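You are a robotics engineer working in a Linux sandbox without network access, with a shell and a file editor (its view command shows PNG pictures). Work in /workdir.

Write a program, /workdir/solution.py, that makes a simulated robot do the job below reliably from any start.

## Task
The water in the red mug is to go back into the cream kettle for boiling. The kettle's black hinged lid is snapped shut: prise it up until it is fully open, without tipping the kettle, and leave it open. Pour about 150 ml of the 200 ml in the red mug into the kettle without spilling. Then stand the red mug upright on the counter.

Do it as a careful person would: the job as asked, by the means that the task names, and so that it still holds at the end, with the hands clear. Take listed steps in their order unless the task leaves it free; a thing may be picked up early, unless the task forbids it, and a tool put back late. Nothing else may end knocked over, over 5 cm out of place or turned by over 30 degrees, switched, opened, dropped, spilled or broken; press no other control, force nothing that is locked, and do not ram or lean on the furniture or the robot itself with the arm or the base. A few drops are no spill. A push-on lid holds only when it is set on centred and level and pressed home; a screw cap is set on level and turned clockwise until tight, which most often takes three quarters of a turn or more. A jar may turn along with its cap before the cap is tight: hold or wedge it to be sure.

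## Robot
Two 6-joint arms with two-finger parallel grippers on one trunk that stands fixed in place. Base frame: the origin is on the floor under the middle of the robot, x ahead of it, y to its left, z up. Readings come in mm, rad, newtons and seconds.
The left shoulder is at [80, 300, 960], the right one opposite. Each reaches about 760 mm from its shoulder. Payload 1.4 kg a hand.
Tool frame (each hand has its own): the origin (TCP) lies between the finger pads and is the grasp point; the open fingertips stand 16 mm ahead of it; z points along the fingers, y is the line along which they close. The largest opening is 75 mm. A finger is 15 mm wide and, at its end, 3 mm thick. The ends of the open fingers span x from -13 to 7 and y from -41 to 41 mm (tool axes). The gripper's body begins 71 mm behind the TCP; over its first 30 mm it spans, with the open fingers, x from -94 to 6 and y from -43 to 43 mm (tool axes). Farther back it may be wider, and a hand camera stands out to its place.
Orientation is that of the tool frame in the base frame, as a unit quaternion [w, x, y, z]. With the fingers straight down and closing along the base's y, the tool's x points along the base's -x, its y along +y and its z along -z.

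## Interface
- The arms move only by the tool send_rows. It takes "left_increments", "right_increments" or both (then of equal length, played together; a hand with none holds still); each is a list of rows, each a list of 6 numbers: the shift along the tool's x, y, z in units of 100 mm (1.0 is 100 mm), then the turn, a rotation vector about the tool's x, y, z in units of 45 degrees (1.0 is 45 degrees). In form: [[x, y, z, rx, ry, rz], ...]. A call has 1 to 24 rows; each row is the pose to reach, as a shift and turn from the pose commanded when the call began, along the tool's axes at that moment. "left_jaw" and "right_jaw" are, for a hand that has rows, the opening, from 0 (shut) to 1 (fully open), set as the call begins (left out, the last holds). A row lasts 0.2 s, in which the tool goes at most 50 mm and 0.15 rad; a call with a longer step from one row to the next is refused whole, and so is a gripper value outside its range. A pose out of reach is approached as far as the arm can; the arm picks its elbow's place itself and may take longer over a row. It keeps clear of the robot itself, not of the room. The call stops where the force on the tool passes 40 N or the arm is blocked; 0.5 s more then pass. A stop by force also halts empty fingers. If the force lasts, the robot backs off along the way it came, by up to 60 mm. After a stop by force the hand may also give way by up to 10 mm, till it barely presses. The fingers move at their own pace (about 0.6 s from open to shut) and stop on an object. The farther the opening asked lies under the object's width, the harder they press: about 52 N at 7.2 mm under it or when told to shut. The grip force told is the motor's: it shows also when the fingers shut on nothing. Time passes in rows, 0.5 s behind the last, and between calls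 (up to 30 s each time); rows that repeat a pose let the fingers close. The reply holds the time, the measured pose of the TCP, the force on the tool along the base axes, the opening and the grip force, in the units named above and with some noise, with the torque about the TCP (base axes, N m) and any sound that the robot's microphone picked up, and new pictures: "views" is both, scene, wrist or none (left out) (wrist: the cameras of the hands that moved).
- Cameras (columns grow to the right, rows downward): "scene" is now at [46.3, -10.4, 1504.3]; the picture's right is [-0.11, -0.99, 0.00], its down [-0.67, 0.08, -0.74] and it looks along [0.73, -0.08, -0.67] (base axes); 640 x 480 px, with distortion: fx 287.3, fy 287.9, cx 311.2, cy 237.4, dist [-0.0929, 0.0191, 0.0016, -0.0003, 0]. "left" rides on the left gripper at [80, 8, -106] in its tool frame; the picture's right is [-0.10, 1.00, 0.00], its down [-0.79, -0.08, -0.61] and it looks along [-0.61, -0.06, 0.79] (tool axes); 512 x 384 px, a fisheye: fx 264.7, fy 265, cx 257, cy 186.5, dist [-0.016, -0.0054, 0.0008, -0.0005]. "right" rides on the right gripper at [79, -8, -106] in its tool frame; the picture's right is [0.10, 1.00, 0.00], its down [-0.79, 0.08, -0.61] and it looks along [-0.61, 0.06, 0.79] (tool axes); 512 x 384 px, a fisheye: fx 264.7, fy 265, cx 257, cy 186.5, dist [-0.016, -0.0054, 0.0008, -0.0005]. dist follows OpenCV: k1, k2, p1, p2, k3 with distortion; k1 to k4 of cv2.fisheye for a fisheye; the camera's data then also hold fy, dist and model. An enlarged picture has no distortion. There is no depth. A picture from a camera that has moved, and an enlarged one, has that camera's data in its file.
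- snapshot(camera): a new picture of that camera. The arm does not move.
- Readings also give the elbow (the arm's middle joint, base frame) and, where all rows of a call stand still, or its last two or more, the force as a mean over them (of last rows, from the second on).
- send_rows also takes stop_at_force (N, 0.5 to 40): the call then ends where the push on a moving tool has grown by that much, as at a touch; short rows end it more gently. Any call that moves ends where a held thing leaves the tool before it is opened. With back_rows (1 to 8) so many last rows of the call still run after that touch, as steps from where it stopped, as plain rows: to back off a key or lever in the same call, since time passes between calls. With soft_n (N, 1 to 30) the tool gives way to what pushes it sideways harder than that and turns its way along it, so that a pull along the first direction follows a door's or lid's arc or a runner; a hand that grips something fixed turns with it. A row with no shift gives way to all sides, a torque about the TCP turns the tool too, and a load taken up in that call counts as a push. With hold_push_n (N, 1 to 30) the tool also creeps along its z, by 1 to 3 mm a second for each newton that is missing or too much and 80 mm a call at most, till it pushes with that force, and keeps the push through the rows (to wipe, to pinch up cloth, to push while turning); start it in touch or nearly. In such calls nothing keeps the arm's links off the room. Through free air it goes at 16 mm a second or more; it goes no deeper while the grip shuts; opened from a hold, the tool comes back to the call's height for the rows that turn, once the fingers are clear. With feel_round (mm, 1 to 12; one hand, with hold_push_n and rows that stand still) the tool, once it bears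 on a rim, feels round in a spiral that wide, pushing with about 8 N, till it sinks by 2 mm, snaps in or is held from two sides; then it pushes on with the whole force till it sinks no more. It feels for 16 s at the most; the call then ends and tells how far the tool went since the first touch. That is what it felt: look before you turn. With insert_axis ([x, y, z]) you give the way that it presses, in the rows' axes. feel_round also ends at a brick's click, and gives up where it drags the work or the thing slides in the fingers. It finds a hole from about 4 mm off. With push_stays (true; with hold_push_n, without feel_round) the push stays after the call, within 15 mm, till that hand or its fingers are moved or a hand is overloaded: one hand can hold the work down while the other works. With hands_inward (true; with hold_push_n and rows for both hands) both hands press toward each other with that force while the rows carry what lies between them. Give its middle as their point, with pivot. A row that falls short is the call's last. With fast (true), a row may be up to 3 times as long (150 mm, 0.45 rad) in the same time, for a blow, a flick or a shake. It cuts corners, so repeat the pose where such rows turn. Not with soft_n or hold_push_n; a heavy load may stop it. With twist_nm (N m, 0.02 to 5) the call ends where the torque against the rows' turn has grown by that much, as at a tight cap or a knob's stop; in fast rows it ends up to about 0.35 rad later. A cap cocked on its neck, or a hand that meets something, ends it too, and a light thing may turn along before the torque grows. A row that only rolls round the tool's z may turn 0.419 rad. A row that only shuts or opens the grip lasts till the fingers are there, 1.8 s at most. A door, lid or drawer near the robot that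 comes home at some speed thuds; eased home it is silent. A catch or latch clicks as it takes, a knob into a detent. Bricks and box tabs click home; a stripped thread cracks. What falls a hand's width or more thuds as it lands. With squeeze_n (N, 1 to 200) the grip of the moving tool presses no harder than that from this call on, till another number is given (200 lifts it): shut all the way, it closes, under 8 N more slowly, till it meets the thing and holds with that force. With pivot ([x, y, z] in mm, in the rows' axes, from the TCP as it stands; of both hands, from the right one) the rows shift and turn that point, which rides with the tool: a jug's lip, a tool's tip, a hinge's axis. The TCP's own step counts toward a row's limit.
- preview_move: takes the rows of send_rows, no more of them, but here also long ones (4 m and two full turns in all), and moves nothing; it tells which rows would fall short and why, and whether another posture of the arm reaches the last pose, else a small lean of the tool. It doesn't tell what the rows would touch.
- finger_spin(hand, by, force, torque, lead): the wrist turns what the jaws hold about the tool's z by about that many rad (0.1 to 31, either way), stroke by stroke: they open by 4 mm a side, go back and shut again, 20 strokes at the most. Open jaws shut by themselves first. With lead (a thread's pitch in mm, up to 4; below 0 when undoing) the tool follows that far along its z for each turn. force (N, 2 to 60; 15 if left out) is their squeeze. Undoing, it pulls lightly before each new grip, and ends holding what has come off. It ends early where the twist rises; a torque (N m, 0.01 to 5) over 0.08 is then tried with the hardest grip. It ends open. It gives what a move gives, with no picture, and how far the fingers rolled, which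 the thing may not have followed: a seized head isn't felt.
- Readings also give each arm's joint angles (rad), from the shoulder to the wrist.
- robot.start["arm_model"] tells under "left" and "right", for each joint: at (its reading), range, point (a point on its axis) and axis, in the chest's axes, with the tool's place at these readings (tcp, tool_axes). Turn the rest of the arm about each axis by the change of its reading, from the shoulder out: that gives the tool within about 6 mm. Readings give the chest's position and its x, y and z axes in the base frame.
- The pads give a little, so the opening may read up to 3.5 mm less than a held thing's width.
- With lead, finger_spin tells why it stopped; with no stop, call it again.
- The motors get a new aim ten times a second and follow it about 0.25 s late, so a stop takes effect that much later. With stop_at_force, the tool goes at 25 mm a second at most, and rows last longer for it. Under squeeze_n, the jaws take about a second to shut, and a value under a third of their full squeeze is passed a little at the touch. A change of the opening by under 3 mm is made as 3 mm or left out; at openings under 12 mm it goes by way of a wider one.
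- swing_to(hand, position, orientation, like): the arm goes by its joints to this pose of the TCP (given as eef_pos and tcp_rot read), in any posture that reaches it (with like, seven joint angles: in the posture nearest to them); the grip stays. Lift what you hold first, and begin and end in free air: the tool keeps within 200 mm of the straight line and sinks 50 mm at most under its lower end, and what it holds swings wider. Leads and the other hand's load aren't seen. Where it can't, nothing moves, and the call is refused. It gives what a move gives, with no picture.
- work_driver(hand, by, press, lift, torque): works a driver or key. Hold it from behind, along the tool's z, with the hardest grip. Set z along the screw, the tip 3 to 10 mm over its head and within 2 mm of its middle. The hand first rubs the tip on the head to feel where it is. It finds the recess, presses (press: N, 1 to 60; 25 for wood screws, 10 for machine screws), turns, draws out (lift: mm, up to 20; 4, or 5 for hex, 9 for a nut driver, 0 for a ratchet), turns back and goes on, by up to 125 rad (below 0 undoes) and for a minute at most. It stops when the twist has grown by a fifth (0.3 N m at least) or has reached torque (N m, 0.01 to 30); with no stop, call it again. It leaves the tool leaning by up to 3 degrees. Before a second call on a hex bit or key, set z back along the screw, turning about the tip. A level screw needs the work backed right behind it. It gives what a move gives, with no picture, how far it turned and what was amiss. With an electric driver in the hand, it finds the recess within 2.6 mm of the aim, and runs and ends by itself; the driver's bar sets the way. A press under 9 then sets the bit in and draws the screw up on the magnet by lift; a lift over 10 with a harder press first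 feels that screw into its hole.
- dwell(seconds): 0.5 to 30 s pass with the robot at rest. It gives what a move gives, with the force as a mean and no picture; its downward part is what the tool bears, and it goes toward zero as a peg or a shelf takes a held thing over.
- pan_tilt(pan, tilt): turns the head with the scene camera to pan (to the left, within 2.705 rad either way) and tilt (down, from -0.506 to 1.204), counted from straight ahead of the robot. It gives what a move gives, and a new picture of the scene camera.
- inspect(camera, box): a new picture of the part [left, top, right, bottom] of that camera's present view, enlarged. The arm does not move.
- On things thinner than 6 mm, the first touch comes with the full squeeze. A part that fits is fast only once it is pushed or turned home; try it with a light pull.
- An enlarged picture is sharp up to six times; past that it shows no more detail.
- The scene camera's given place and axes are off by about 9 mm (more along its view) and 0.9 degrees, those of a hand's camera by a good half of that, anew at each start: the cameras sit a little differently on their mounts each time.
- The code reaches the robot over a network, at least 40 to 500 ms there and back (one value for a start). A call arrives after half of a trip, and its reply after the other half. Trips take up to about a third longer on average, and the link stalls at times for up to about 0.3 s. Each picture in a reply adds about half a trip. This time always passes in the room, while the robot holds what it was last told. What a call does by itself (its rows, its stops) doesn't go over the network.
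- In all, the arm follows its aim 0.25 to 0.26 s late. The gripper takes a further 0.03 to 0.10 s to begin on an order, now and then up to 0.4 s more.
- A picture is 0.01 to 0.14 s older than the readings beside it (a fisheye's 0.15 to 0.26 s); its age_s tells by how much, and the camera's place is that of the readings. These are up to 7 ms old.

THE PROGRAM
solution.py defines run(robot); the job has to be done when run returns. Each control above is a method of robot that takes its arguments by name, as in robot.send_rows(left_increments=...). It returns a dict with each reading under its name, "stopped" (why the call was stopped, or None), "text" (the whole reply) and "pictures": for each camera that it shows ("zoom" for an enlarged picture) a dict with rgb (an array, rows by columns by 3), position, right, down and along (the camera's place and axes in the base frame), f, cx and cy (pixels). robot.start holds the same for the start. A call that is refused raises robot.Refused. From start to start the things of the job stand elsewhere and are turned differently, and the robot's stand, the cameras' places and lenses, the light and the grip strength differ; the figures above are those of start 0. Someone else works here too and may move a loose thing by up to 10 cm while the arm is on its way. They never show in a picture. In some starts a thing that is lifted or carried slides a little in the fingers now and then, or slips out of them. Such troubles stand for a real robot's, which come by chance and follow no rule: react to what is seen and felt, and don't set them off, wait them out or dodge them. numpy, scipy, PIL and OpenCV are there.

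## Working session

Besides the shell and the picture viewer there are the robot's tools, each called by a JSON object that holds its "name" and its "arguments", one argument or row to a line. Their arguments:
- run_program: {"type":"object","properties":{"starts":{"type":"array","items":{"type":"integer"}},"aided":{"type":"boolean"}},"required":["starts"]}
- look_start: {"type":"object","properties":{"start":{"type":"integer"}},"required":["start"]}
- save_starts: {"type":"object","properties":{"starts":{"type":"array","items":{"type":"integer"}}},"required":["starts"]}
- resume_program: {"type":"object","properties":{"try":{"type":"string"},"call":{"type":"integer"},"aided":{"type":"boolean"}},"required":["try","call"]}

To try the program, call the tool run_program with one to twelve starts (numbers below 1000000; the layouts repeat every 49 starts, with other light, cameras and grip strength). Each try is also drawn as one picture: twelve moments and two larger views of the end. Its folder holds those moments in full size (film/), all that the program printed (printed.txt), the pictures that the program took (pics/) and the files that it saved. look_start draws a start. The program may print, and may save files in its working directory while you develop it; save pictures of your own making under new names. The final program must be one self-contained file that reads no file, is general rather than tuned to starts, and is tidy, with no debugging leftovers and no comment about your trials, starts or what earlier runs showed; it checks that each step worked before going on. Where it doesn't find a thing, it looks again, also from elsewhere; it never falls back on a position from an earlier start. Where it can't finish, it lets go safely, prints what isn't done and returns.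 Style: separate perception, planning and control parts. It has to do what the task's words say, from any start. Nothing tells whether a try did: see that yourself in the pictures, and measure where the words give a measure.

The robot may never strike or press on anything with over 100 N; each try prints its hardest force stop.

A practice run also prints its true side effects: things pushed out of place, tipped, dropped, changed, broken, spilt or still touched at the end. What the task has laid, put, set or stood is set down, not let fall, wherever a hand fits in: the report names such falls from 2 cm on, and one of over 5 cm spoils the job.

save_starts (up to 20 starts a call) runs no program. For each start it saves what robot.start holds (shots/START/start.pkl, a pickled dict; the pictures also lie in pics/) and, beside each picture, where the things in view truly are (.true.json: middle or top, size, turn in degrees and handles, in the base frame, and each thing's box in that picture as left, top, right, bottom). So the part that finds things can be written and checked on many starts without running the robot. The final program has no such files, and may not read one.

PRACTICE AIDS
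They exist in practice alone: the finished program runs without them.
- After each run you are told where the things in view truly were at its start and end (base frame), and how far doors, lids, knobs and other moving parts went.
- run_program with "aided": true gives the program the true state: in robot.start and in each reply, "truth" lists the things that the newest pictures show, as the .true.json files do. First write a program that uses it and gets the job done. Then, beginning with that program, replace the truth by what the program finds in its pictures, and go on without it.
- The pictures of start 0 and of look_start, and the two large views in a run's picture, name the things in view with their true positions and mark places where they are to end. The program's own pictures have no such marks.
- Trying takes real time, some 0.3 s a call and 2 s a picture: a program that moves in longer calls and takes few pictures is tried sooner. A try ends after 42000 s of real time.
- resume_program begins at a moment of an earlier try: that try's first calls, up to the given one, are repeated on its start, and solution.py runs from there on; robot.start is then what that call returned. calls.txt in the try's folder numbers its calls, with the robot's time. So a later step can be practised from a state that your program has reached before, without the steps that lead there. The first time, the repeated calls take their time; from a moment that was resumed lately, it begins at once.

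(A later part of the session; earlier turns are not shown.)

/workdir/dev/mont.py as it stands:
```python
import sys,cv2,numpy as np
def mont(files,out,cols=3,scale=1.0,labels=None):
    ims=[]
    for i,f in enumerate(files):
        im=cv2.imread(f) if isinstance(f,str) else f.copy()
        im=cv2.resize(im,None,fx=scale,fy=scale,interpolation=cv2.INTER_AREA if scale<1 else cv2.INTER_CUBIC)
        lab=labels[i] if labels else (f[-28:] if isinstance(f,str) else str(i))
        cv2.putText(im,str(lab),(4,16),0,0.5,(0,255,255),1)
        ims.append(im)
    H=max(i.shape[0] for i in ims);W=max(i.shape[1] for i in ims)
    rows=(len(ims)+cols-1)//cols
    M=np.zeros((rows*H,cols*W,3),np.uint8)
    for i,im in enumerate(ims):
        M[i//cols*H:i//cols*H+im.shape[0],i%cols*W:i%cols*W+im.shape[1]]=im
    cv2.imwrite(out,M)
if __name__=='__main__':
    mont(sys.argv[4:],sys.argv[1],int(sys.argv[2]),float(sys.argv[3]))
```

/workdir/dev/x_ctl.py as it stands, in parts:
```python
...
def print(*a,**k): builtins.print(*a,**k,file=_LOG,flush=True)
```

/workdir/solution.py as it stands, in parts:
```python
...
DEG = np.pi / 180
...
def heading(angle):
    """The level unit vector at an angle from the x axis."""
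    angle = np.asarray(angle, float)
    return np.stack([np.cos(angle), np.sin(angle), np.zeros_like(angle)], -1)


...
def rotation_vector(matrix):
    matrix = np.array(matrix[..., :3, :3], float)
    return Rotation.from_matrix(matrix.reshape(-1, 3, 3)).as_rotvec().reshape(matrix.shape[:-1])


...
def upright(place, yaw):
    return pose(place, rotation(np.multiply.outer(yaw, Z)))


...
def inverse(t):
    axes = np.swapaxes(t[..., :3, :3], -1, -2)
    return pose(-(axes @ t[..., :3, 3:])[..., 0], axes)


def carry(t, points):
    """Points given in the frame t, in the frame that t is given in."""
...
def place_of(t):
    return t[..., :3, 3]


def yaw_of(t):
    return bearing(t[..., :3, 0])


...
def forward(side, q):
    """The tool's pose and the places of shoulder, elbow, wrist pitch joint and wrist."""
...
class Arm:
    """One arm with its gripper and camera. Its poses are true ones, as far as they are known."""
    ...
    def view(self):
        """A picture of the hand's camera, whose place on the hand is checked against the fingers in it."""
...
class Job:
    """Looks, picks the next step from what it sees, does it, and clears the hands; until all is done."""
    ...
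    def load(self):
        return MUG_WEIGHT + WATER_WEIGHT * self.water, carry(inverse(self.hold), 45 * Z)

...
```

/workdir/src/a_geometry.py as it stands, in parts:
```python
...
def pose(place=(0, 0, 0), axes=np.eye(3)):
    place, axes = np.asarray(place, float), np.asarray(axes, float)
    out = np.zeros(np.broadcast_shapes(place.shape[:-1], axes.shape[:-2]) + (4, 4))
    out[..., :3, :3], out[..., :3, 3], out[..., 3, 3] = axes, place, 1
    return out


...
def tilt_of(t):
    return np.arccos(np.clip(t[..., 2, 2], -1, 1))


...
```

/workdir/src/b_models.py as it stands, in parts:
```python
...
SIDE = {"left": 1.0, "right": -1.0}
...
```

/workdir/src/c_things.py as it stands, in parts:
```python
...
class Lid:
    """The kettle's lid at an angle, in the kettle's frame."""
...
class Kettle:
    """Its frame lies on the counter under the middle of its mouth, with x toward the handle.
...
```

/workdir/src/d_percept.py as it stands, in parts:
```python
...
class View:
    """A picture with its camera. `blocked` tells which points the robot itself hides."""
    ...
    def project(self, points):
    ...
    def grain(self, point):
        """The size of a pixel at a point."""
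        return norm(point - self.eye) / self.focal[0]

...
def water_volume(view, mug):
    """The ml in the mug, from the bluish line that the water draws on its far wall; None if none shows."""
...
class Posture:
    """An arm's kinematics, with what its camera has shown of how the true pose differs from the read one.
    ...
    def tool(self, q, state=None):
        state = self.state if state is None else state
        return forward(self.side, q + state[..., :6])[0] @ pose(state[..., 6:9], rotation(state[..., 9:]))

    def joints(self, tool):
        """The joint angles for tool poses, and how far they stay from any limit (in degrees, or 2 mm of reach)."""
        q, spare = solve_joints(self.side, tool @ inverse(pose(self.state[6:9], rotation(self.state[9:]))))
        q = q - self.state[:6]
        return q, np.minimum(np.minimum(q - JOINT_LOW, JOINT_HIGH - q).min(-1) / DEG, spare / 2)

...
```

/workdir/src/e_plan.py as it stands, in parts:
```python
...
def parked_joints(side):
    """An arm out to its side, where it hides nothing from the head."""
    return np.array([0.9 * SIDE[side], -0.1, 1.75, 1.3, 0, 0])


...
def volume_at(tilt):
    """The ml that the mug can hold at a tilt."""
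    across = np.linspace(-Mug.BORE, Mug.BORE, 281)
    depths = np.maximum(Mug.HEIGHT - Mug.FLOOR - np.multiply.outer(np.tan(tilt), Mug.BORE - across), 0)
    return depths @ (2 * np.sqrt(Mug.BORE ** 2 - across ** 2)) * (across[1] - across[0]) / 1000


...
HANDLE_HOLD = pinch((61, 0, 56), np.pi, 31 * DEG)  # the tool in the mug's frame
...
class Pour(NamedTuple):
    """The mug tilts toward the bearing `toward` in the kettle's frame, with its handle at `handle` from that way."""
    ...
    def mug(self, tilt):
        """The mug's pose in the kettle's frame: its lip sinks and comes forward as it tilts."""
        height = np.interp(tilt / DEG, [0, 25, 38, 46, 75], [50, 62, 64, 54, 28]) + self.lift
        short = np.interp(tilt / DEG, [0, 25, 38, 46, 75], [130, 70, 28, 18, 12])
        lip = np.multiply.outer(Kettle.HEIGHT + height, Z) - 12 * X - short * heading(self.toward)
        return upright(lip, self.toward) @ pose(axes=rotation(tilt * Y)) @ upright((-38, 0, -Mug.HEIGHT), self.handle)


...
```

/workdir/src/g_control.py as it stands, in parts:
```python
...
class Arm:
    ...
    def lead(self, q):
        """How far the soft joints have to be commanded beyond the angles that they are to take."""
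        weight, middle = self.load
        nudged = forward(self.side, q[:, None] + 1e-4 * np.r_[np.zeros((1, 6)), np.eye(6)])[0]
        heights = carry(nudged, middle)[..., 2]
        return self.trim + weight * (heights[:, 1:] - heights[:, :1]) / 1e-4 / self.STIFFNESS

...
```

```bash
cd /workdir/runs/020_start17; grep -v "stops so far" trace.txt | cut -c1-220; cat /workdir/dev/w2.py /workdir/dev/w3.py /workdir/dev/v4.py /workdir/dev/lib.py
```

```text
7 > survey
   standing Kettle 0.0 0.89 118
   standing Kettle 1.4 0.59 63
   standing Mug 0 0.82 68
8 < survey K[533. 211.] 83 lid 0 M[521. -78.] 161 water 198  K[545. 193.] y83.0 t0 lid -0.0 M[514.0, -95.0, 947.0] y161.0 t0
8 > open_lid
   look Kettle 0.74 span 60 off [ 13.8 -20.6  -0.6  -2.2  -1.3  -1. ]
   look Kettle 0.62 span 17 off [-3.1 -1.3 -0.8 -0.4  0.2 -0.6]
   look Kettle 0.62 span 13 off [ 2.7 -1.4 -0.1 -0.1 -0.1 -0.7]
   lid_angle 12.0 [23.  6. 33. 22. 13. -1.] 0.67  K[548. 197.] y84.0 t0 lid 12.0 M[514.0, -95.0, 947.0] y161.0 t0
49 < open_lid left -50 1  K[548. 197.] y84.0 t0 lid 82.0 M[514.0, -95.0, 947.0] y161.0 t0
58 > survey
   standing Kettle 0.0 0.81 100
   standing Kettle 1.4 0.76 110
   lid_angle 82.0 [110.  82.  58.  61.] 0.76  K[548. 197.] y84.0 t0 lid 82.0 M[514.0, -95.0, 947.0] y161.0 t0
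   standing Mug 0 0.82 69
60 < survey K[538. 217.] 84 lid 82 M[521. -78.] 161 water 198  K[548. 197.] y84.0 t0 lid 82.0 M[514.0, -95.0, 947.0] y161.0 t0
60 > pour_mug
60 > take mug 48.0
   look Mug 0.97 span 57 off [ 17.   -4.7 -12.2   3.1   5.3   1.7]
   look Mug 0.91 span 17 off [-7.1  4.3  0.5 -0.4 -0.8  0.5]
   look Mug 0.92 span 12 off [-2.  -1.9  0.6 -0.2 -0.5 -0.2]
   look Mug 0.87 span 12 off [-2.2  3.2 -0.9 -0.6 -0.7  0.1]
92 < take left width 13.1  K[548. 197.] y84.0 t0 lid 82.0 M[515.0, -96.0, 948.0] y161.0 t1
   look Mug 0.95 span 12 off [ 2.2 -1.  -0.  -0.3 -0.7  0.7]
   look Mug 0.91 span 24 off [-5.3  1.3 -7.6  2.8  7.4 -0.5]
   hold [-3.3 -0.2  2.6  0.6  7.3 -0.1] w 13.1 tilt 8.0 lag [ 4.6 -3.2 -9.9 -0.  -0.1  0.2] true 11
   tilt 0.0->0.0 from est 0.9 true 2 off [ 4.1 -3.5  1. ] left [10. 90. 15.]
   look Mug 0.88 span 24 off [ 0.4  0.1 -0.7 -0.6  0.5 -0.1]
   hold [-3.   0.   2.8  0.1  7.8  0. ] w 13.1 tilt 0.9 lag [ 3.2 -2.9  0.3 -0.3 -0.8 -0.4] true 2
   look Kettle 0.88 span 51 off [ 6.6  6.2  1.8 -0.2 -4.   4.7]
   tilt 0.0->25.0 from est 0.4 true 2 off [ 1.3 -1.1  2.3]
   look Mug 0.78 span 24 off [ 1.7 -0.2 -0.4  0.5  0.3 -0.6]
   hold [-1.3  0.2  2.8  0.6  8.2  0.5] w 13.1 tilt 23.5 lag [ 5.4 -1.4 -8.6  1.   0.4  0.4] true 24
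   look Kettle 0.77 span 22 off [-14.8 -15.3  -4.2  -0.4   0.1  -1. ]
   tilt 25.0->38.0 from est 25.3 true 26 off [1.4 1.3 1.3]
   look Mug 0.82 span 24 off [-1.8  0.6 -0.  -0.2 -0.3  0.5]
   hold [-3.   0.6  2.9  0.3  7.7  0.2] w 13.1 tilt 37.8 lag [-1.6 -1.8 -0.6  0.4  0.1  0.2] true 38
   look Kettle 0.72 span 15 off [-1.1 -1.8 -1.5 -0.7 -0.7 -2.7]
   tilt 38.0->56.0 from est 38.2 true 39 off [-1.4 -2.  -1.2]
   look Mug 0.87 span 24 off [ 1.3 -0.1 -0.4  0.1  0.9 -0.3]
   hold [-1.7  0.3  2.6  0.5  8.4 -0.3] w 13.1 tilt 55.3 lag [-1.6 -1.  -3.5  0.5  0.7  0.3] true 56
   look Kettle 0.7 span 15 off [ 0.6  0.4 -0.8  0.5 -0.6 -0.2]
   tilt 56.0->66.7 from est 56.2 true 57 off [-1.6 -0.9 -0.3]
   look Mug 0.9 span 24 off [-0.7 -0.2 -0.3  0.1 -0.   0.2]
   hold [-2.4  0.5  3.   0.6  8.2 -0.4] w 12.9 tilt 66.2 lag [-1.9 -0.9 -2.8  0.4  0.9 -0.1] true 67
   look Kettle 0.7 span 12 off [-0.5 -0.1 -1.   0.3 -0.4  0.2]
   tilt 66.7->71.7 from est 66.4 true 67 off [-2.1 -0.4 -2.9]
   look Mug 0.85 span 24 off [-0.3  0.4 -0.3 -0.4 -0.1  0.4]
   hold [-2.6  0.9  3.1  0.2  7.8 -0.4] w 12.9 tilt 71.8 lag [-2.3 -1.1 -2.7  0.3  0.8  0.1] true 72
   look Kettle 0.72 span 12 off [ 0.2  1.5 -0.7 -0.1 -0.   0.1]
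   tilt 71.7->73.7 from est 71.7 true 72 off [-2.7 -2.2 -3.2]
   tilt 71.7->0.0 from est 74.0 true 74 off [-0.9  2.   2.1]
152 > show_water
   look Mug 0.74 span 24 off [-0.6 -1.2  0.2  0.7 -0.   0.4]
   hold [-1.5 -0.3  2.2  0.3  8.5 -0.8] w 12.9 tilt 0.3 lag [-1.9  0.9  1.9 -0.6 -0.3  0.3] true 2
   look Mug 0.92 span 50 off [-7.3 -3.  -2.  -0.4 -0.9 -1.1]
162 < show_water 38.48451000647496  K[548. 197.] y84.0 t0 lid 81.9 M[362.0, 37.0, 1028.0] y96.0 t2
162 > stand_mug
   look Mug 0.87 span 24 off [-1.7  0.3  0.1 -0.3 -0.7 -0.4]
178 < stand_mug left [ -3.4   6.  -24.1   4.1   3.1   0.3]  K[548. 197.] y84.0 t0 lid 81.9 M[513.0, -89.0, 949.0] y160.0 t24
178 < pour_mug   K[548. 197.] y84.0 t0 lid 81.9 M[513.0, -89.0, 949.0] y160.0 t24
199 > survey
   standing Kettle 0.0 0.81 101
   standing Kettle 1.4 0.76 109
   lid_angle 82.0 [110.  89.  60.  62.] 0.76  K[548. 197.] y84.0 t0 lid 81.9 M[541.0, -95.0, 947.0] y161.0 t0
   standing Mug 0 0.85 72
200 < survey K[538. 217.] 84 lid 82 M[548. -78.] 162 water 48  K[548. 197.] y84.0 t0 lid 81.9 M[541.0, -95.0, 947.0] y161.0 t0
real 1600 calls 98
from lib import *
np.set_printoptions(precision=1)
for r in sys.argv[1:]:
    D=pickle.load(open(r+'/log.pkl','rb')); L=D['looks']
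    for a,b in zip(L,L[1:]):
        if a['model']=='Mug' and b['model']=='Kettle' and a['clock']==b['clock'] and 'tag' not in a and 'tag' not in b:
            T=a['truth']; k=T['kettle']; K=upright(np.r_[k['centre'][:2],900.]-28.5*heading(k['yaw']*DEG),k['yaw']*DEG)
            rel=inverse(b['found'])@a['found']; c=carry(inverse(K),np.array(T['mug']['centre']))
            ring=carry(rel,Mug.BORE*heading(np.arange(360)*DEG)+95*Z); lip=ring[ring[:,2].argmin()]; foot=carry(rel,36*heading(np.arange(360)*DEG)); foot=foot[foot[:,2].argmin()]
            print(r[5:],round(a['clock']),'tilt',round(tilt_of(rel)/DEG,1),T['mug']['tilt'],'centre est-true',carry(rel,np.array([19,0,47.]))-c,'lip',lip,'foot',foot)
from lib import *
np.set_printoptions(precision=1)
S=pickle.load(open(sys.argv[1]+'/log.pkl','rb'))['sent']
for i,e in enumerate(S):
    if int(sys.argv[2])<=i<=int(sys.argv[3]):
        T=lambda q: forward(e['side'],q)[0]
        print(i,e['side'][0],'aim',place_of(T(e['aim'])),'q-aim',delta(T(e['q']),T(e['aim']))[:3],(e['q']-e['aim'])/DEG,'cmd-q',(e['cmd']-e['q'])/DEG,'W',round(e['load'][0],1),'F',np.array(e['F']))
from lib import *
L=pickle.load(open(sys.argv[1]+'/log.pkl','rb'))['looks']
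lo,hi=float(sys.argv[2]),float(sys.argv[3]); ims=[]; last=None
for e in L:
    if lo<=e['clock']<=hi and (last is None or not np.array_equal(last,e['rgb'])):
        last=e['rgb']; im=e['rgb'][...,::-1].copy(); cv2.putText(im,f"{e['clock']:.0f}",(40,20),0,0.6,(0,255,255),1); ims.append(cv2.resize(im,(512,384)))
print(len(ims)); mont(ims,'out/v1.png',3,float(sys.argv[4]) if len(sys.argv)>4 else 1.0)
import glob,pickle,time,json,sys,os
for _f in sorted(glob.glob('/workdir/src/[a-z]_*.py')): exec(compile(open(_f).read(),_f,'exec'))
from mont import mont
np.set_printoptions(precision=2,suppress=True,linewidth=200)
def truth_poses(T):
    T={t['name']:t for t in T[::-1]}
    K=upright(np.r_[T['kettle lid']['centre'][:2],900.],T['kettle']['yaw']*DEG)
    a=T['mug']['yaw']*DEG
    return K,upright(np.r_[T['mug']['centre'][:2],900.]-19*heading(a),a)
def draw(view,model,at,im=None,sc=1):
    if im is None: im=cv2.resize(view.rgb[...,::-1],None,fx=sc,fy=sc,interpolation=cv2.INTER_CUBIC).copy()
    image = cv2.GaussianBlur(model.feature(view.rgb), (0, 0), 0.8)
    P,N,o,c=find_edges(view,image,model,at,2.0)
    for p,oo,cc in zip(view.project(P),o,c):
        col=(0,255,0) if cc>0.5 and abs(oo)<1 else (255,0,255) if cc>0.5 else (255,255,0)
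        cv2.circle(im,tuple(int(round(v)) for v in (p+.5)*sc-.5),1,col,-1)
    return im
def delta(a,b,pt=(0,0,0)): return np.r_[carry(a,np.array(pt,float))-carry(b,np.array(pt,float)),rotation_vector(a@inverse(b))/DEG]
```

```bash
cd /workdir; dev/r v4 runs/020_start17 118 146 1.3; ls runs/020_start17/pics | head -60; ls runs/020_start17/film
```

```text
4
000_left.json
000_left.png
000_right.json
000_right.png
000_scene.json
000_scene.png
006_scene.json
006_scene.png
007_zoom.json
007_zoom.png
008_zoom.json
008_zoom.png
011_zoom.json
011_zoom.png
012_left.json
012_left.png
017_left.json
017_left.png
022_left.json
022_left.png
031_left.json
031_left.png
039_scene.json
039_scene.png
040_zoom.json
040_zoom.png
041_zoom.json
041_zoom.png
044_zoom.json
044_zoom.png
045_left.json
045_left.png
051_left.json
051_left.png
054_left.json
054_left.png
059_left.json
059_left.png
070_left.json
070_left.png
076_left.json
076_left.png
080_left.json
080_left.png
085_left.json
085_left.png
091_left.json
091_left.png
098_left.json
098_left.png
104_left.json
104_left.png
106_left.json
106_left.png
117_left.json
117_left.png
119_scene.json
119_scene.png
120_zoom.json
120_zoom.png
00_0s.png
01_16s.png
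02_28s.png
03_47s.png
04_68s.png
05_85s.png
06_96s.png
07_117s.png
08_139s.png
09_162s.png
10_182s.png
11_203s.png
```

View /workdir/out/v1.png

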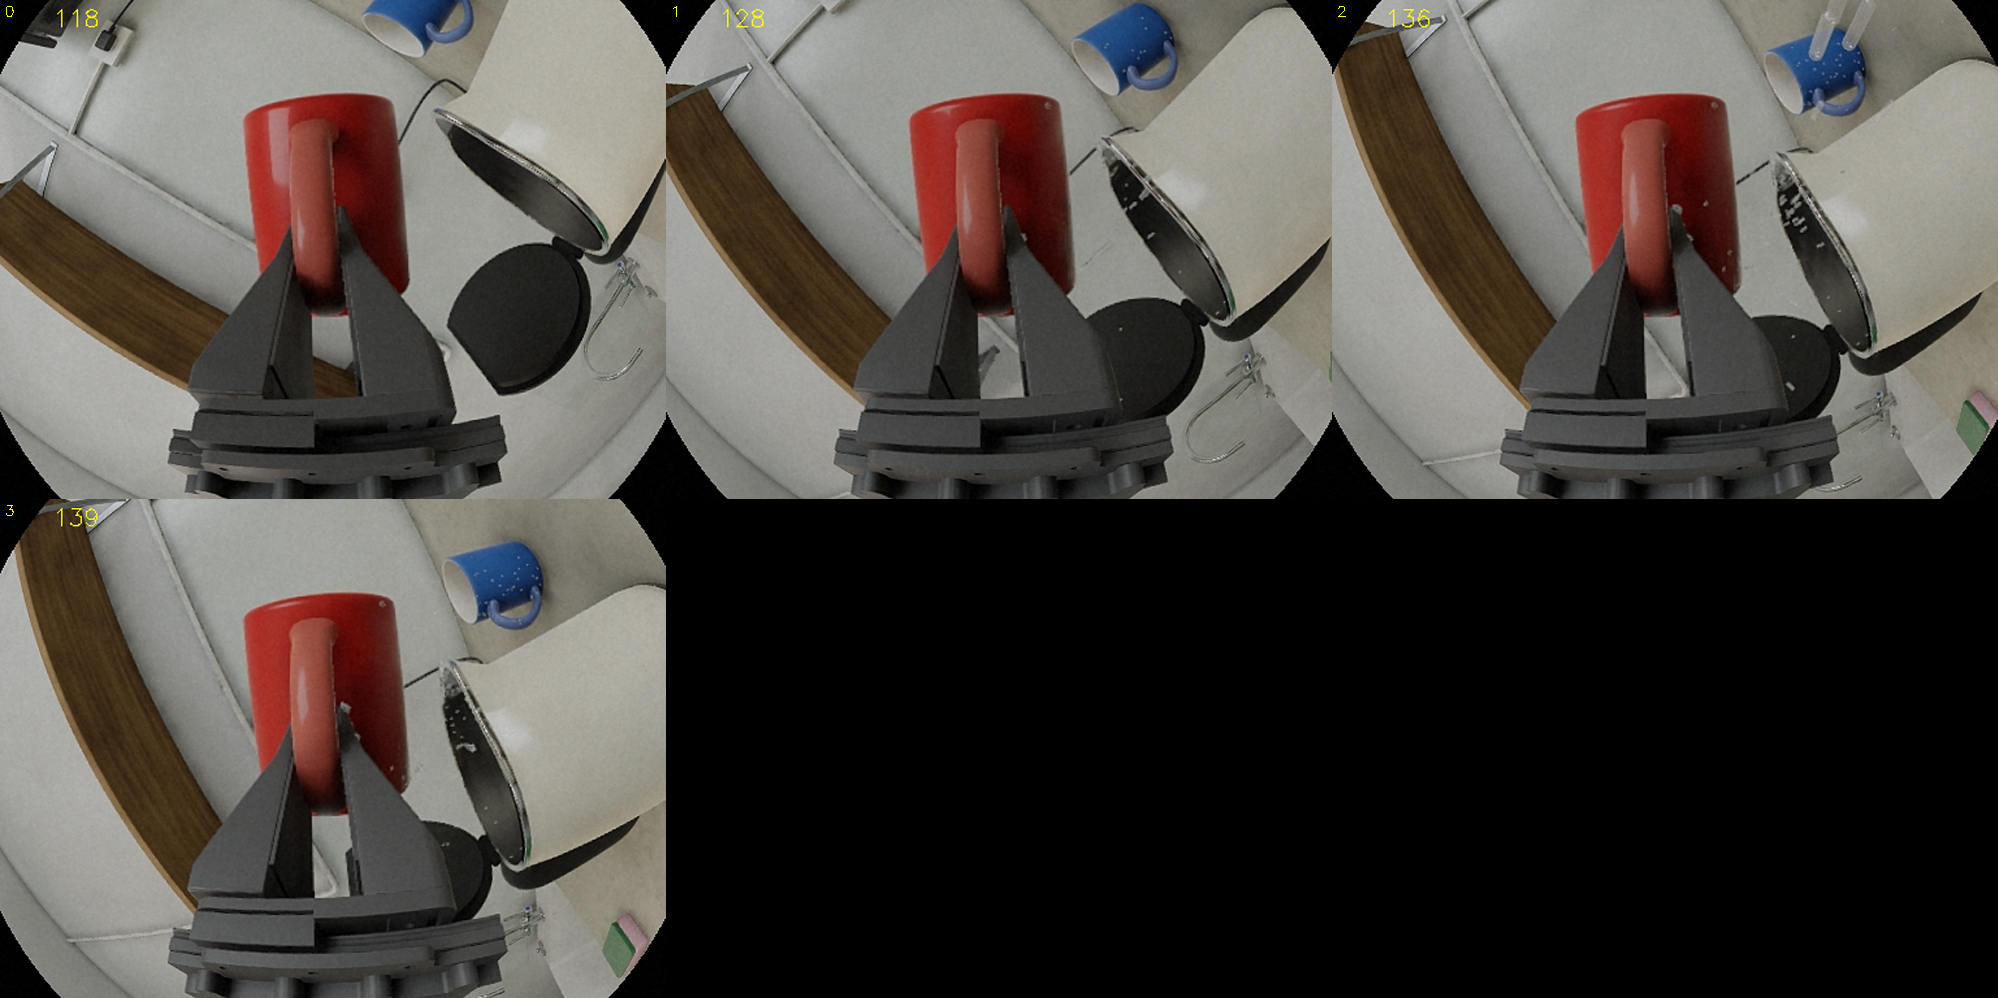

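```bash
cd /workdir; cat > dev/x_dbg.py <<'EOF'


import pickle,builtins,base64,traceback,time as _time
np.set_printoptions(precision=1,suppress=True,linewidth=220)
_LOG=open('trace.txt','w'); LOG=[]; TRUTH={}; LAST={}; CALLS=[]; SENT=[]; SNAPS={}; JOB=[]; BASE=[0]
def trace(*a): builtins.print(*a,file=_LOG,flush=True)
def delta(a,b,pt=(0,0,0)): return np.r_[carry(a,np.array(pt,float))-carry(b,np.array(pt,float)),rotation_vector(a@inverse(b))/DEG]
def ncall(): return BASE[0]+len(CALLS)
def _take(rep):
    if 'clock' in rep and 'left_width' in rep: LAST.update(rep)
    for t in rep.get('truth',[])[::-1]:
        if t['name']=='mug' and t['centre'][0]>600 and t['yaw'] in (38,136) and t['tilt']==0 and t['centre'][0]%5==0: continue
        TRUTH[t['name']]=t
    extra=[l for l in rep.get('text','').split('\n') if not l.startswith(('left_','right_','clock','chest','head','left joints','right joints','stops so far')) and 'picture' not in l and 'stops so far' not in l]
    if extra and 'left_width' in rep: trace('   TEXT',rep.get('clock'),[e[:220] for e in extra])
    return rep
class Spy:
    def __init__(s,r): s._r=r; s.start=_take(r.start); s.Refused=r.Refused
    def __getattr__(s,n):
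        f=getattr(s._r,n)
        def g(**k):
            t=_time.time(); r=f(**k); CALLS.append((n,r.get('clock'),_time.time()-t,len(r.get('pictures') or ()))); return _take(r)
        return g
def trueK(): t=TRUTH['kettle']; return upright(np.r_[t['centre'][:2],900.]-28.5*heading(t['yaw']*DEG),t['yaw']*DEG)
def trueM(): a=TRUTH['mug']['yaw']*DEG; return upright(np.r_[TRUTH['mug']['centre'][:2],900.]-19*heading(a),a)
def _keep(tag,view,**k): LOG.append(dict(tag=tag,rgb=view.rgb,view={k:v for k,v in view.__dict__.items() if k not in('rgb','blocked')},truth=dict(TRUTH),clock=LAST.get('clock'),**k))
_search=search
def search(view,model,guess,spread,span):
    r=_search(view,model,guess,spread,span)
    trace('   look',type(model).__name__,round(r.score,2),'span',round(span),'off',delta(r.pose,guess,model.MIDDLE))
    LOG.append(dict(rgb=view.rgb,view={k:v for k,v in view.__dict__.items() if k not in('rgb','blocked')},model=type(model).__name__,lid=getattr(model,'lid',0),guess=guess,found=r.pose,score=r.score,truth=dict(TRUTH),clock=LAST.get('clock')))
    return r
def _plain(v): return ('__nt__',type(v).__name__,[_plain(x) for x in v]) if hasattr(v,'_fields') else v
def _unplain(v): return globals()[v[1]](*[_unplain(x) for x in v[2]]) if isinstance(v,tuple) and len(v)==3 and isinstance(v[0],str) and v[0]=='__nt__' else v
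def snap(job):
    return deepcopy(dict(job={k:_plain(v) for k,v in job.__dict__.items() if k not in('arms','postures','head')},
        arms={s:dict({k:_plain(v) for k,v in a.__dict__.items() if k not in('robot','posture')},_posture=a.posture.__dict__) for s,a in job.arms.items()}))
def restore(job,b64):
    S=pickle.loads(base64.b64decode(b64)); BASE[0]=S['call']
    for k,v in S['job'].items(): setattr(job,k,_unplain(v))
    for s,d in S['arms'].items():
        job.arms[s].posture.__dict__.update(d.pop('_posture'))
        for k,v in d.items():
            if k not in('q','read','width'): setattr(job.arms[s],k,_unplain(v))
    return job
_init=Job.__init__
def _ji(s,r): _init(s,r); JOB[:]=[s]
Job.__init__=_ji
_send=Arm.send
def send(s,*a,**k):
    try: r=_send(s,*a,**k)
    finally:
        if JOB: SNAPS[ncall()]=snap(JOB[0])
    SENT.append(dict(side=s.side,q=s.q,cmd=s.command,aim=s.aim,F=r[s.side+'_force'],M=r[s.side+'_moment'],load=s.load,raw=r[s.side+'_joint angles'],state=s.posture.state,call=ncall(),clock=r['clock'],width=s.width)); return r
Arm.send=send
def save(): pickle.dump(dict(looks=LOG,sent=SENT,snaps=SNAPS,calls=CALLS),open('log.pkl','wb'))
def _truth():
    out=''
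    if 'kettle' in TRUTH and 'kettle lid' in TRUTH: k=TRUTH['kettle']; out+=f" K{place_of(trueK())[:2].round()} y{k['yaw']} t{k['tilt']} lid {TRUTH['kettle lid']['now']}"
    if 'mug' in TRUTH: m=TRUTH['mug']; out+=f" M{m['centre']} y{m['yaw']} t{m['tilt']}"
    return out
def _now(): return f"{LAST.get('clock',0):.0f}s #{ncall()}"
def _wrap(cls,name,show=None):
    f=getattr(cls,name)
    def g(self,*a,**k):
        trace(f"{_now()} > {name}",*[x for x in a if isinstance(x,(str,float))])
        try: r=f(self,*a,**k)
        except Exception as e: trace(f"{_now()} ! {name} {e!r}",_truth()); raise
        trace(f"{_now()} < {name}",show(self,r,*a) if show else '',_truth()); return r
    setattr(cls,name,g)
_p=lambda T: f'{place_of(T)[:2].round()} {yaw_of(T)/DEG:.0f}'
def guarded(f):
    def run(robot):
        t=_time.time()
        try: f(Spy(robot))
        except Exception: trace(traceback.format_exc()); raise
        finally: trace('real',round(_time.time()-t),'calls',len(CALLS),'in calls',round(sum(c[2] for c in CALLS))); save()
    return run
EOF
cat > dev/mk.sh <<'EOF'
#!/bin/bash
# mk.sh script [RUN CALL]
cd /workdir
cat src/[a-h]_*.py dev/x_dbg.py > solution.py
if [ -n "$2" ]; then python3 dev/mkres.py $2 $3 >> solution.py; fi
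for f in ${1//,/ }; do cat dev/$f >> solution.py; done
python3 -m py_compile solution.py && echo built
EOF
cat > dev/mkres.py <<'EOF'
import pickle,sys,base64
D=pickle.load(open('/workdir/runs/'+sys.argv[1]+'/log.pkl','rb')); n=int(sys.argv[2])
S=dict(D['snaps'][n],call=n)
print("\nSTATE=%r\n"%base64.b64encode(pickle.dumps(S)).decode())
EOF
cat > dev/old_snap.py <<'EOF'
# make snaps for the 020 runs from their sent rows
from lib import *
for r in sys.argv[1:]:
    D=pickle.load(open(r+'/log.pkl','rb')); calls=[l.split() for l in open(r+'/calls.txt')]
    print(len([c for c in calls if c[3]=='send_rows']),len(D['sent']))
    for i,e in enumerate(D['sent']): print(i,e['side'][0],place_of(forward(e['side'],e['aim'])[0]),round(e['load'][0],2))
EOF
dev/r old_snap runs/020_start17 | sed -n '1p;45,75p'
```

```text
103 98
43 l [477.13 -82.81 961.55] 0.0
44 l [477.13 -82.81 961.55] 0.0
45 l [477.13 -82.81 961.55] 0.0
46 l [477.13 -82.81 961.55] 0.0
47 l [477.13 -82.81 961.55] 1.65
48 l [477.13 -82.81 961.55] 3.3
49 l [477.13 -82.81 961.55] 4.94
50 l [ 476.55  -82.16 1031.72] 4.94
51 l [ 476.55  -82.16 1031.72] 4.94
52 l [ 510.95   18.18 1129.86] 4.94
53 l [ 510.95   18.18 1129.86] 4.94
54 l [ 510.95   18.18 1129.86] 4.94
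55 l [ 527.31   22.89 1131.2 ] 4.94
56 l [ 527.31   22.89 1131.2 ] 4.94
57 l [ 523.35   72.9  1163.7 ] 4.94
58 l [ 523.35   72.9  1163.7 ] 4.94
59 l [ 504.29   58.65 1160.73] 4.94
60 l [ 504.29   58.65 1160.73] 4.94
61 l [ 504.29   58.65 1160.73] 4.94
62 l [ 501.27   97.88 1176.16] 4.94
63 l [ 501.27   97.88 1176.16] 4.94
64 l [ 495.78   99.18 1175.75] 4.94
65 l [ 495.54  104.37 1174.67] 4.94
66 l [ 495.33  108.86 1173.93] 4.94
67 l [ 495.24  110.03 1174.38] 4.7
68 l [ 495.14  111.54 1174.79] 4.42
69 l [ 495.14  111.54 1174.79] 4.42
70 l [ 493.15  111.09 1172.66] 4.42
71 l [ 493.01  112.33 1172.91] 4.2
72 l [ 492.86  113.77 1173.12] 4.0
73 l [ 492.71  115.42 1173.26] 3.8
```

```bash
cd /workdir; cat > dev/old_snap.py <<'EOF'
# make a snap for a 020 run from its sent rows: RUN sent_index call
from lib import *
r,i,n=sys.argv[1],int(sys.argv[2]),int(sys.argv[3])
D=pickle.load(open(r+'/log.pkl','rb')); calls=[l.split() for l in open(r+'/calls.txt')]; t=float(calls[n-1][1])
e=D['sent'][i]; side=e['side']; L=[l for l in D['looks'] if l['clock']<=t and 'tag' not in l]
m=[l for l in L if l['model']=='Mug'][-1]; k=[l for l in L if l['model']=='Kettle'][-1]
ev=D['sent'][i-1]; P=Posture(side); P.state=ev['state']; tool=P.tool(ev['q'])
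sgn=SIDE[side]
j=json.load(open(sorted(glob.glob(r+f'/pics/*_{side}.json'))[0])); print(j.keys())
S0=pickle.load(open('shots/%s/start.pkl'%r.split('start')[1],'rb'))
w,x,y,z=S0[side+'_tcp_rot']; read=pose(S0[side+'_eef_pos'],Rotation.from_quat([x,y,z,w]).as_matrix())
cam=inverse(read)@View(S0['pictures'][side]).pose
mount=cam@inverse(inverse(tool)@m['view']['pose']); print(delta(mount,np.eye(4)))
hold=inverse(m['found'])@tool; print(delta(hold,HANDLE_HOLD))
P.state=e['state']; found=P.tool(ev['q'])@inverse(tool)@k['found']; kettle=upright(carry(found,Kettle.MIDDLE)-Kettle.MIDDLE,yaw_of(found)); print(place_of(kettle),yaw_of(kettle)/DEG)
other='right' if side=='left' else 'left'
class R: start=S0
A=Arm(R,side); A.load=e['load']; trim=e['cmd']-e['aim']-A.lead(e['aim'][None])[0]; print(trim/DEG)
snapd=dict(job=dict(room=('__nt__','Room',[kettle,Lid.FULLY_OPEN,None,600.]),water=198.,keep=48.,hold=hold,home=kettle),
  arms={side:dict(command=e['cmd'],aim=e['aim'],trim=trim,load=e['load'],opening=48.,mount=('__nt__','Sighting',[mount,1.0,100,None]),_posture=dict(state=e['state'],spread=Posture(side).spread*0.1)),
        other:dict(command=parked_joints(other),aim=parked_joints(other),_posture={})})
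D.setdefault('snaps',{})[n]=snapd; pickle.dump(D,open(r+'/log.pkl','wb'))
EOF
dev/r old_snap runs/020_start17 64 75
cat > dev/k1.py <<'EOF'


def shot(job,arm,tag,pic=None):
    pic=pic or arm.robot.snapshot(camera=arm.side)['pictures'][arm.side]
    _keep(tag,View(pic))
@guarded
def run(robot):
    job=restore(Job(robot),STATE); arm=job.arms['left']; plan=Pour(10*DEG,90*DEG,15.)
    K=job.room.kettle
    def tilts(ts,**k):
        aims=arm.posture.joints(K@np.array([plan.mug(t*DEG) for t in ts])@job.hold)[0]
        job.water=min(job.water,volume_at(ts[-1]*DEG)); arm.load=job.load()
        r=arm.send(aims,**k); trace(_now(),ts[-1],'est',tilt_of(arm.tool@inverse(job.hold))/DEG,'lag',delta(arm.tool,arm.target),_truth()); return r
    r=tilts([42,47,53,59,64,68,71,73,74],views='wrist'); shot(job,arm,'a',r['pictures']['left'])
    for i in range(5): shot(job,arm,'b')
    tilts([74]*8); shot(job,arm,'c')
    tilts([70,63,56,49,42,38]); shot(job,arm,'d')
EOF
dev/mk.sh k1.py 020_start17 75
```

```text
dict_keys(['position', 'right', 'down', 'along', 'f', 'cx', 'cy', 'fy', 'dist', 'model', 'age_s'])
[ 2.01 -5.83 -7.53  0.68  0.1  -0.32]
[-3.    0.63  2.94  0.32  7.66  0.22]
[537.51 214.98 899.26] 84.63817227789762
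[-0.26 -0.99  0.64  0.13  0.3  -0.37]
built
```

{"name": "resume_program", "arguments": {
  "try": "020_start17",
  "call": 75,
  "aided": true
}}

```text
start 17: the program ran to its end; ended at 128 s after 10 calls; force stops 0; side effects: mug red tipped; mug red is still touched; picture: runs/021_start17/film.png
truly, at the start (base frame, mm): kettle lid middle [544.0, 193.0, 1099.0], turned to -0.0 degrees (shut 0.0, open 82.0); mug middle [514.0, -95.0, 947.0], turned 161.0 degrees; kettle middle [548.0, 221.0, 998.0], turned 83.0 degrees; tea counter top [610.0, 50.0, 900.0], turned -90.0 degrees; sponge middle [550.0, 580.0, 916.0]; mug middle [725.0, -220.0, 947.0], turned 38.0 degrees
truly, at the end (base frame, mm): kettle lid middle [553.0, 247.0, 1156.0], turned to 82.0 degrees (shut 0.0, open 82.0); mug middle [527.0, 98.0, 1168.0], turned -175.0 degrees; kettle middle [551.0, 225.0, 998.0], turned 84.0 degrees; tea counter top [610.0, 50.0, 900.0], turned -90.0 degrees; mug middle [725.0, 100.0, 947.0], turned 136.0 degrees
truly, parts that move: kettle lid turns from 0 (shut) to 82 (open) degrees: -0 at the start, -0 to 82 on the way, 82 at the end
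```

```bash
cd /workdir; cat runs/021_start17/trace.txt; cat runs/021_start17/printed.txt; python3 -c "
import pickle
D=pickle.load(open('runs/021_start17/log.pkl','rb'))
for c in D['calls']: print(c)
"; dev/r v4 runs/021_start17 0 300 1.3
```

```text
123s #76 74 est 73.26450219453093 lag [-1.  -1.7 -6.7  0.6  1.3  0.4]  K[548. 197.] y84.0 t0 lid 82.0 M[529.0, 110.0, 1157.0] y-177.0 t74
126s #82 74 est 73.26450219453093 lag [-1.  -1.7 -6.7  0.6  1.3  0.4]  K[548. 197.] y84.0 t0 lid 82.0 M[529.0, 110.0, 1157.0] y-176.0 t74
128s #84 38 est 39.236898948289266 lag [-4.6  1.5  4.4 -1.2 -0.5  0.1]  K[548. 197.] y84.0 t0 lid 82.0 M[527.0, 98.0, 1168.0] y-175.0 t40
real 230 calls 10 in calls 230
('send_rows', 122.7, 98.59546327590942, 1)
('snapshot', None, 6.652198314666748, 1)
('snapshot', None, 5.133169651031494, 1)
('snapshot', None, 5.219815254211426, 1)
('snapshot', None, 4.883415222167969, 1)
('snapshot', None, 5.024188041687012, 1)
('send_rows', 125.6, 56.697670698165894, 0)
('snapshot', None, 3.6010961532592773, 1)
('send_rows', 127.5, 41.696640968322754, 0)
('snapshot', None, 2.597111940383911, 1)
8
```

View /workdir/out/v1.png

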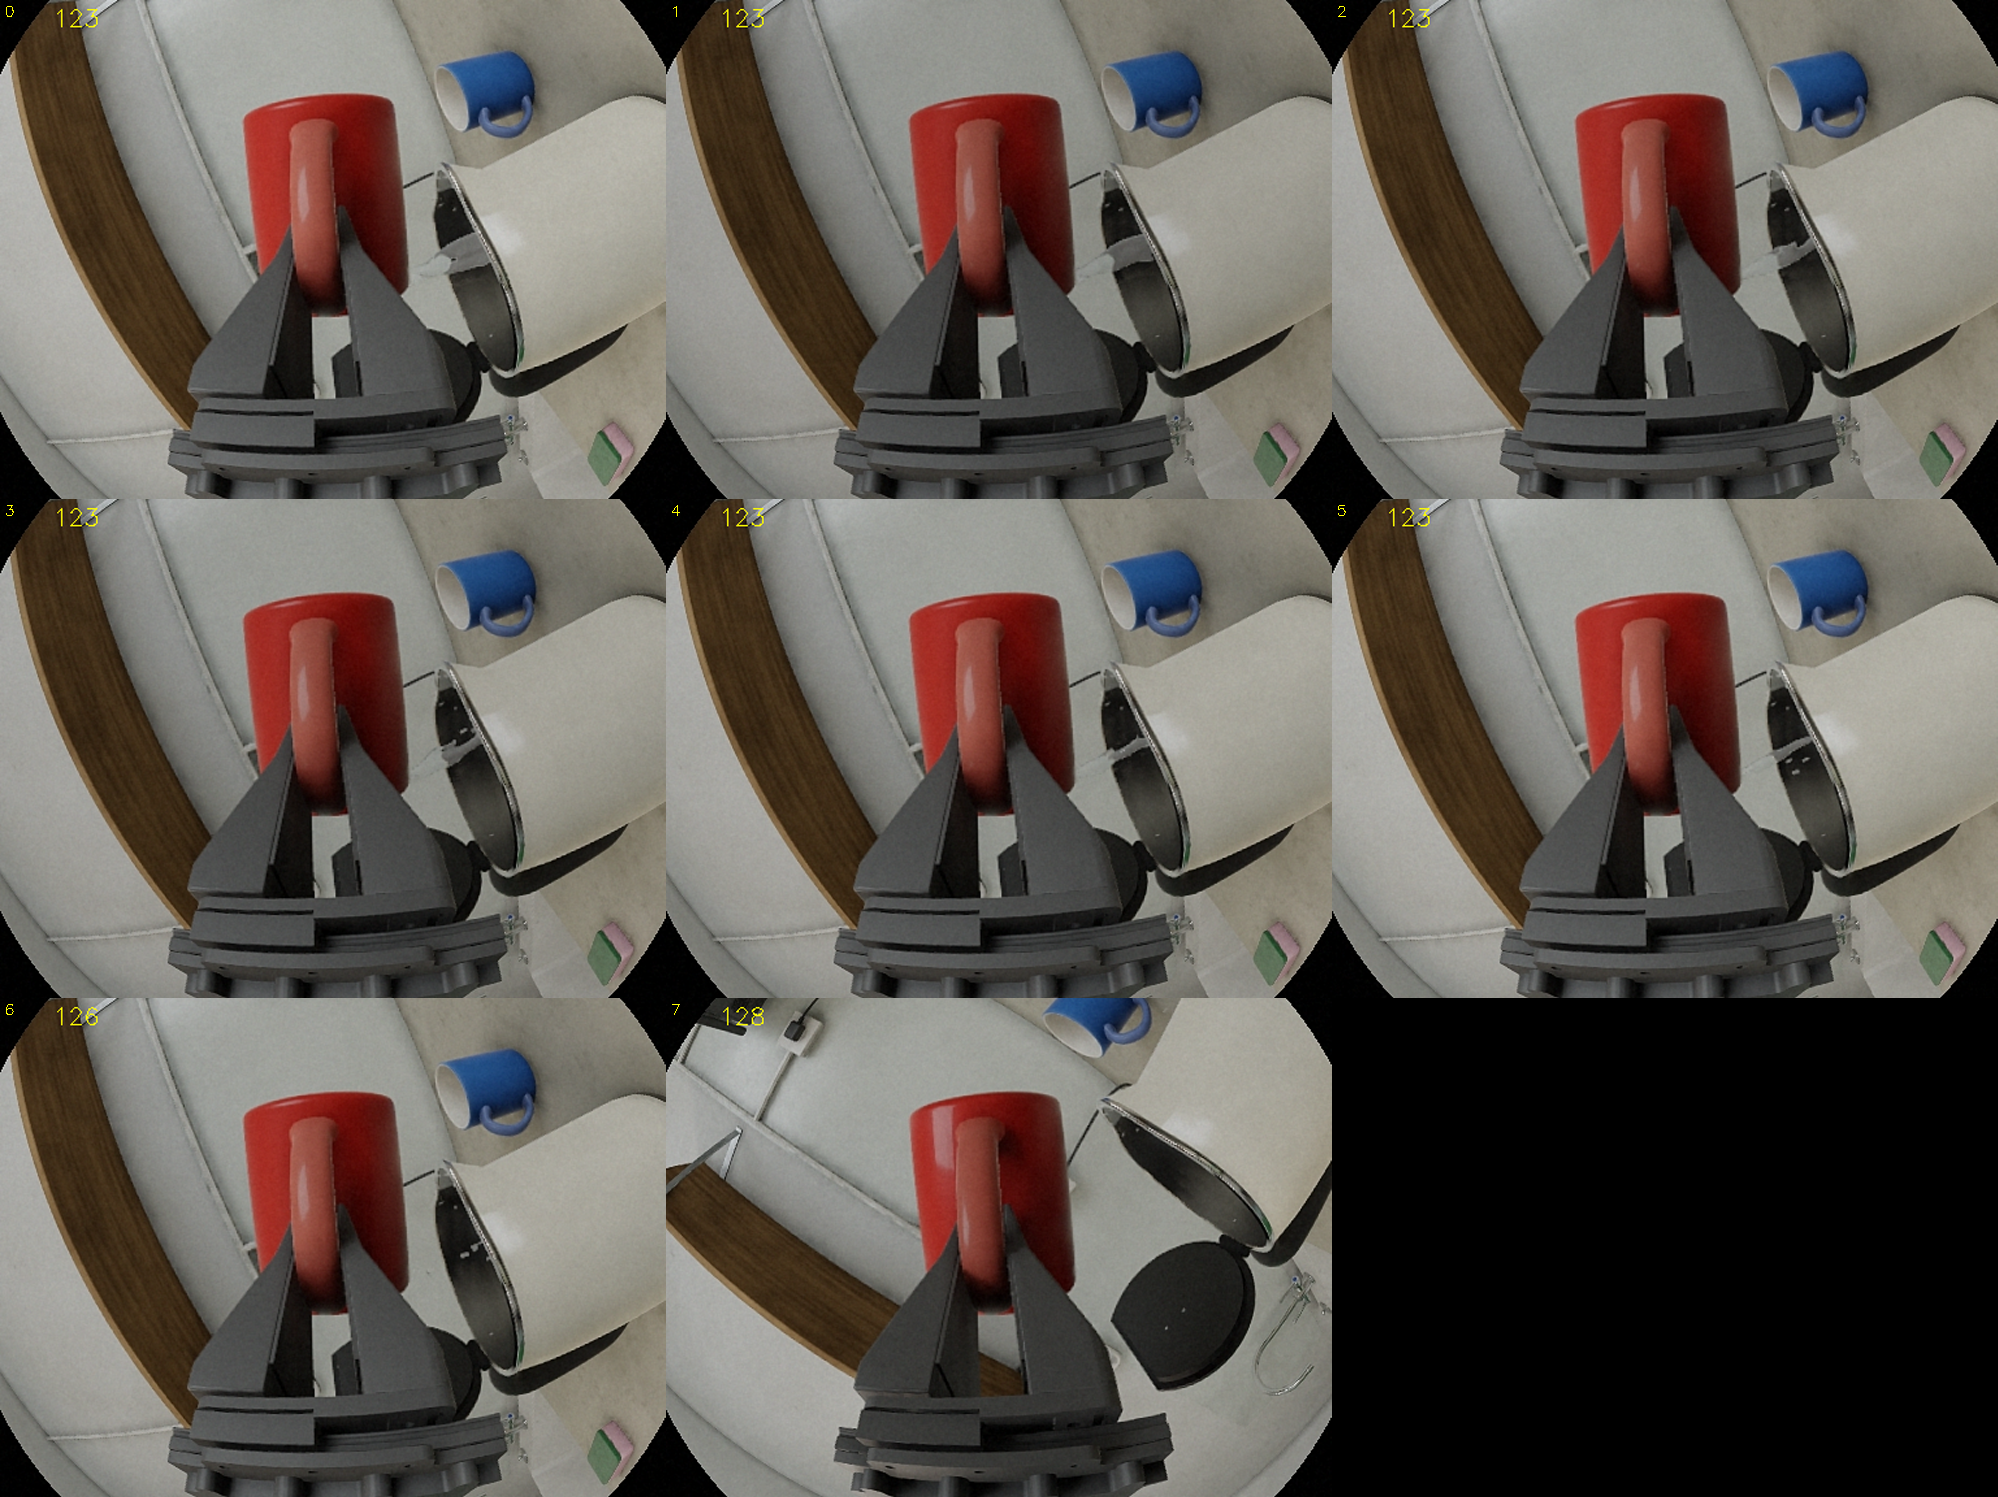

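```bash
cd /workdir; cat > dev/w4.py <<'EOF'
from lib import *
ims=[]
for r in sys.argv[1:]:
    L=pickle.load(open(r+'/log.pkl','rb'))['looks']
    for e in L:
        if e.get('model')=='Mug' and 'tag' not in e and not e['view']['fisheye']:
            v=View.__new__(View); v.__dict__.update(e['view']); v.rgb=e['rgb']; v.blocked=None
            m=e['found']; w=water_volume(v,m); print(r,e['clock'],w,tilt_of(m)/DEG,e['truth']['mug']['tilt'],e['rgb'].shape,v.grain(place_of(m)))
            sc=2; im=cv2.resize(v.rgb[...,::-1],None,fx=sc,fy=sc,interpolation=cv2.INTER_CUBIC).copy()
            raw=im.copy()
            for z,col in ((6,(0,255,0)),(19,(255,0,0)),(95,(0,255,255))):
                for p in v.project(carry(m,35*heading(np.arange(0,360,8)*DEG)+z*Z)): cv2.circle(im,tuple(int(round(x)) for x in (p+.5)*sc-.5),1,col,-1)
            c=v.project(carry(m,70*Z))*sc; x0,y0=int(c[0]-300),int(c[1]-300)
            ims+=[raw[max(y0,0):y0+600,max(x0,0):x0+600],im[max(y0,0):y0+600,max(x0,0):x0+600]]
mont([cv2.resize(i,(600,600)) for i in ims[0::2]+ims[1::2]],'out/v1.png',len(ims)//2,1.0)
EOF
dev/r w4 runs/020_start17 runs/020_start12 runs/020_start36
```

```text
runs/020_start17 161.6 38.48451000647496 1.1061331489207449 2 (480, 640, 3) 0.45519468807540236
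runs/020_start12 351.7 38.48451000647496 2.2210193902884097 3 (480, 640, 3) 0.45090135194032827
runs/020_start36 256.8 46.181412007769964 1.584183828868443 1 (480, 640, 3) 0.46237767382838457
```

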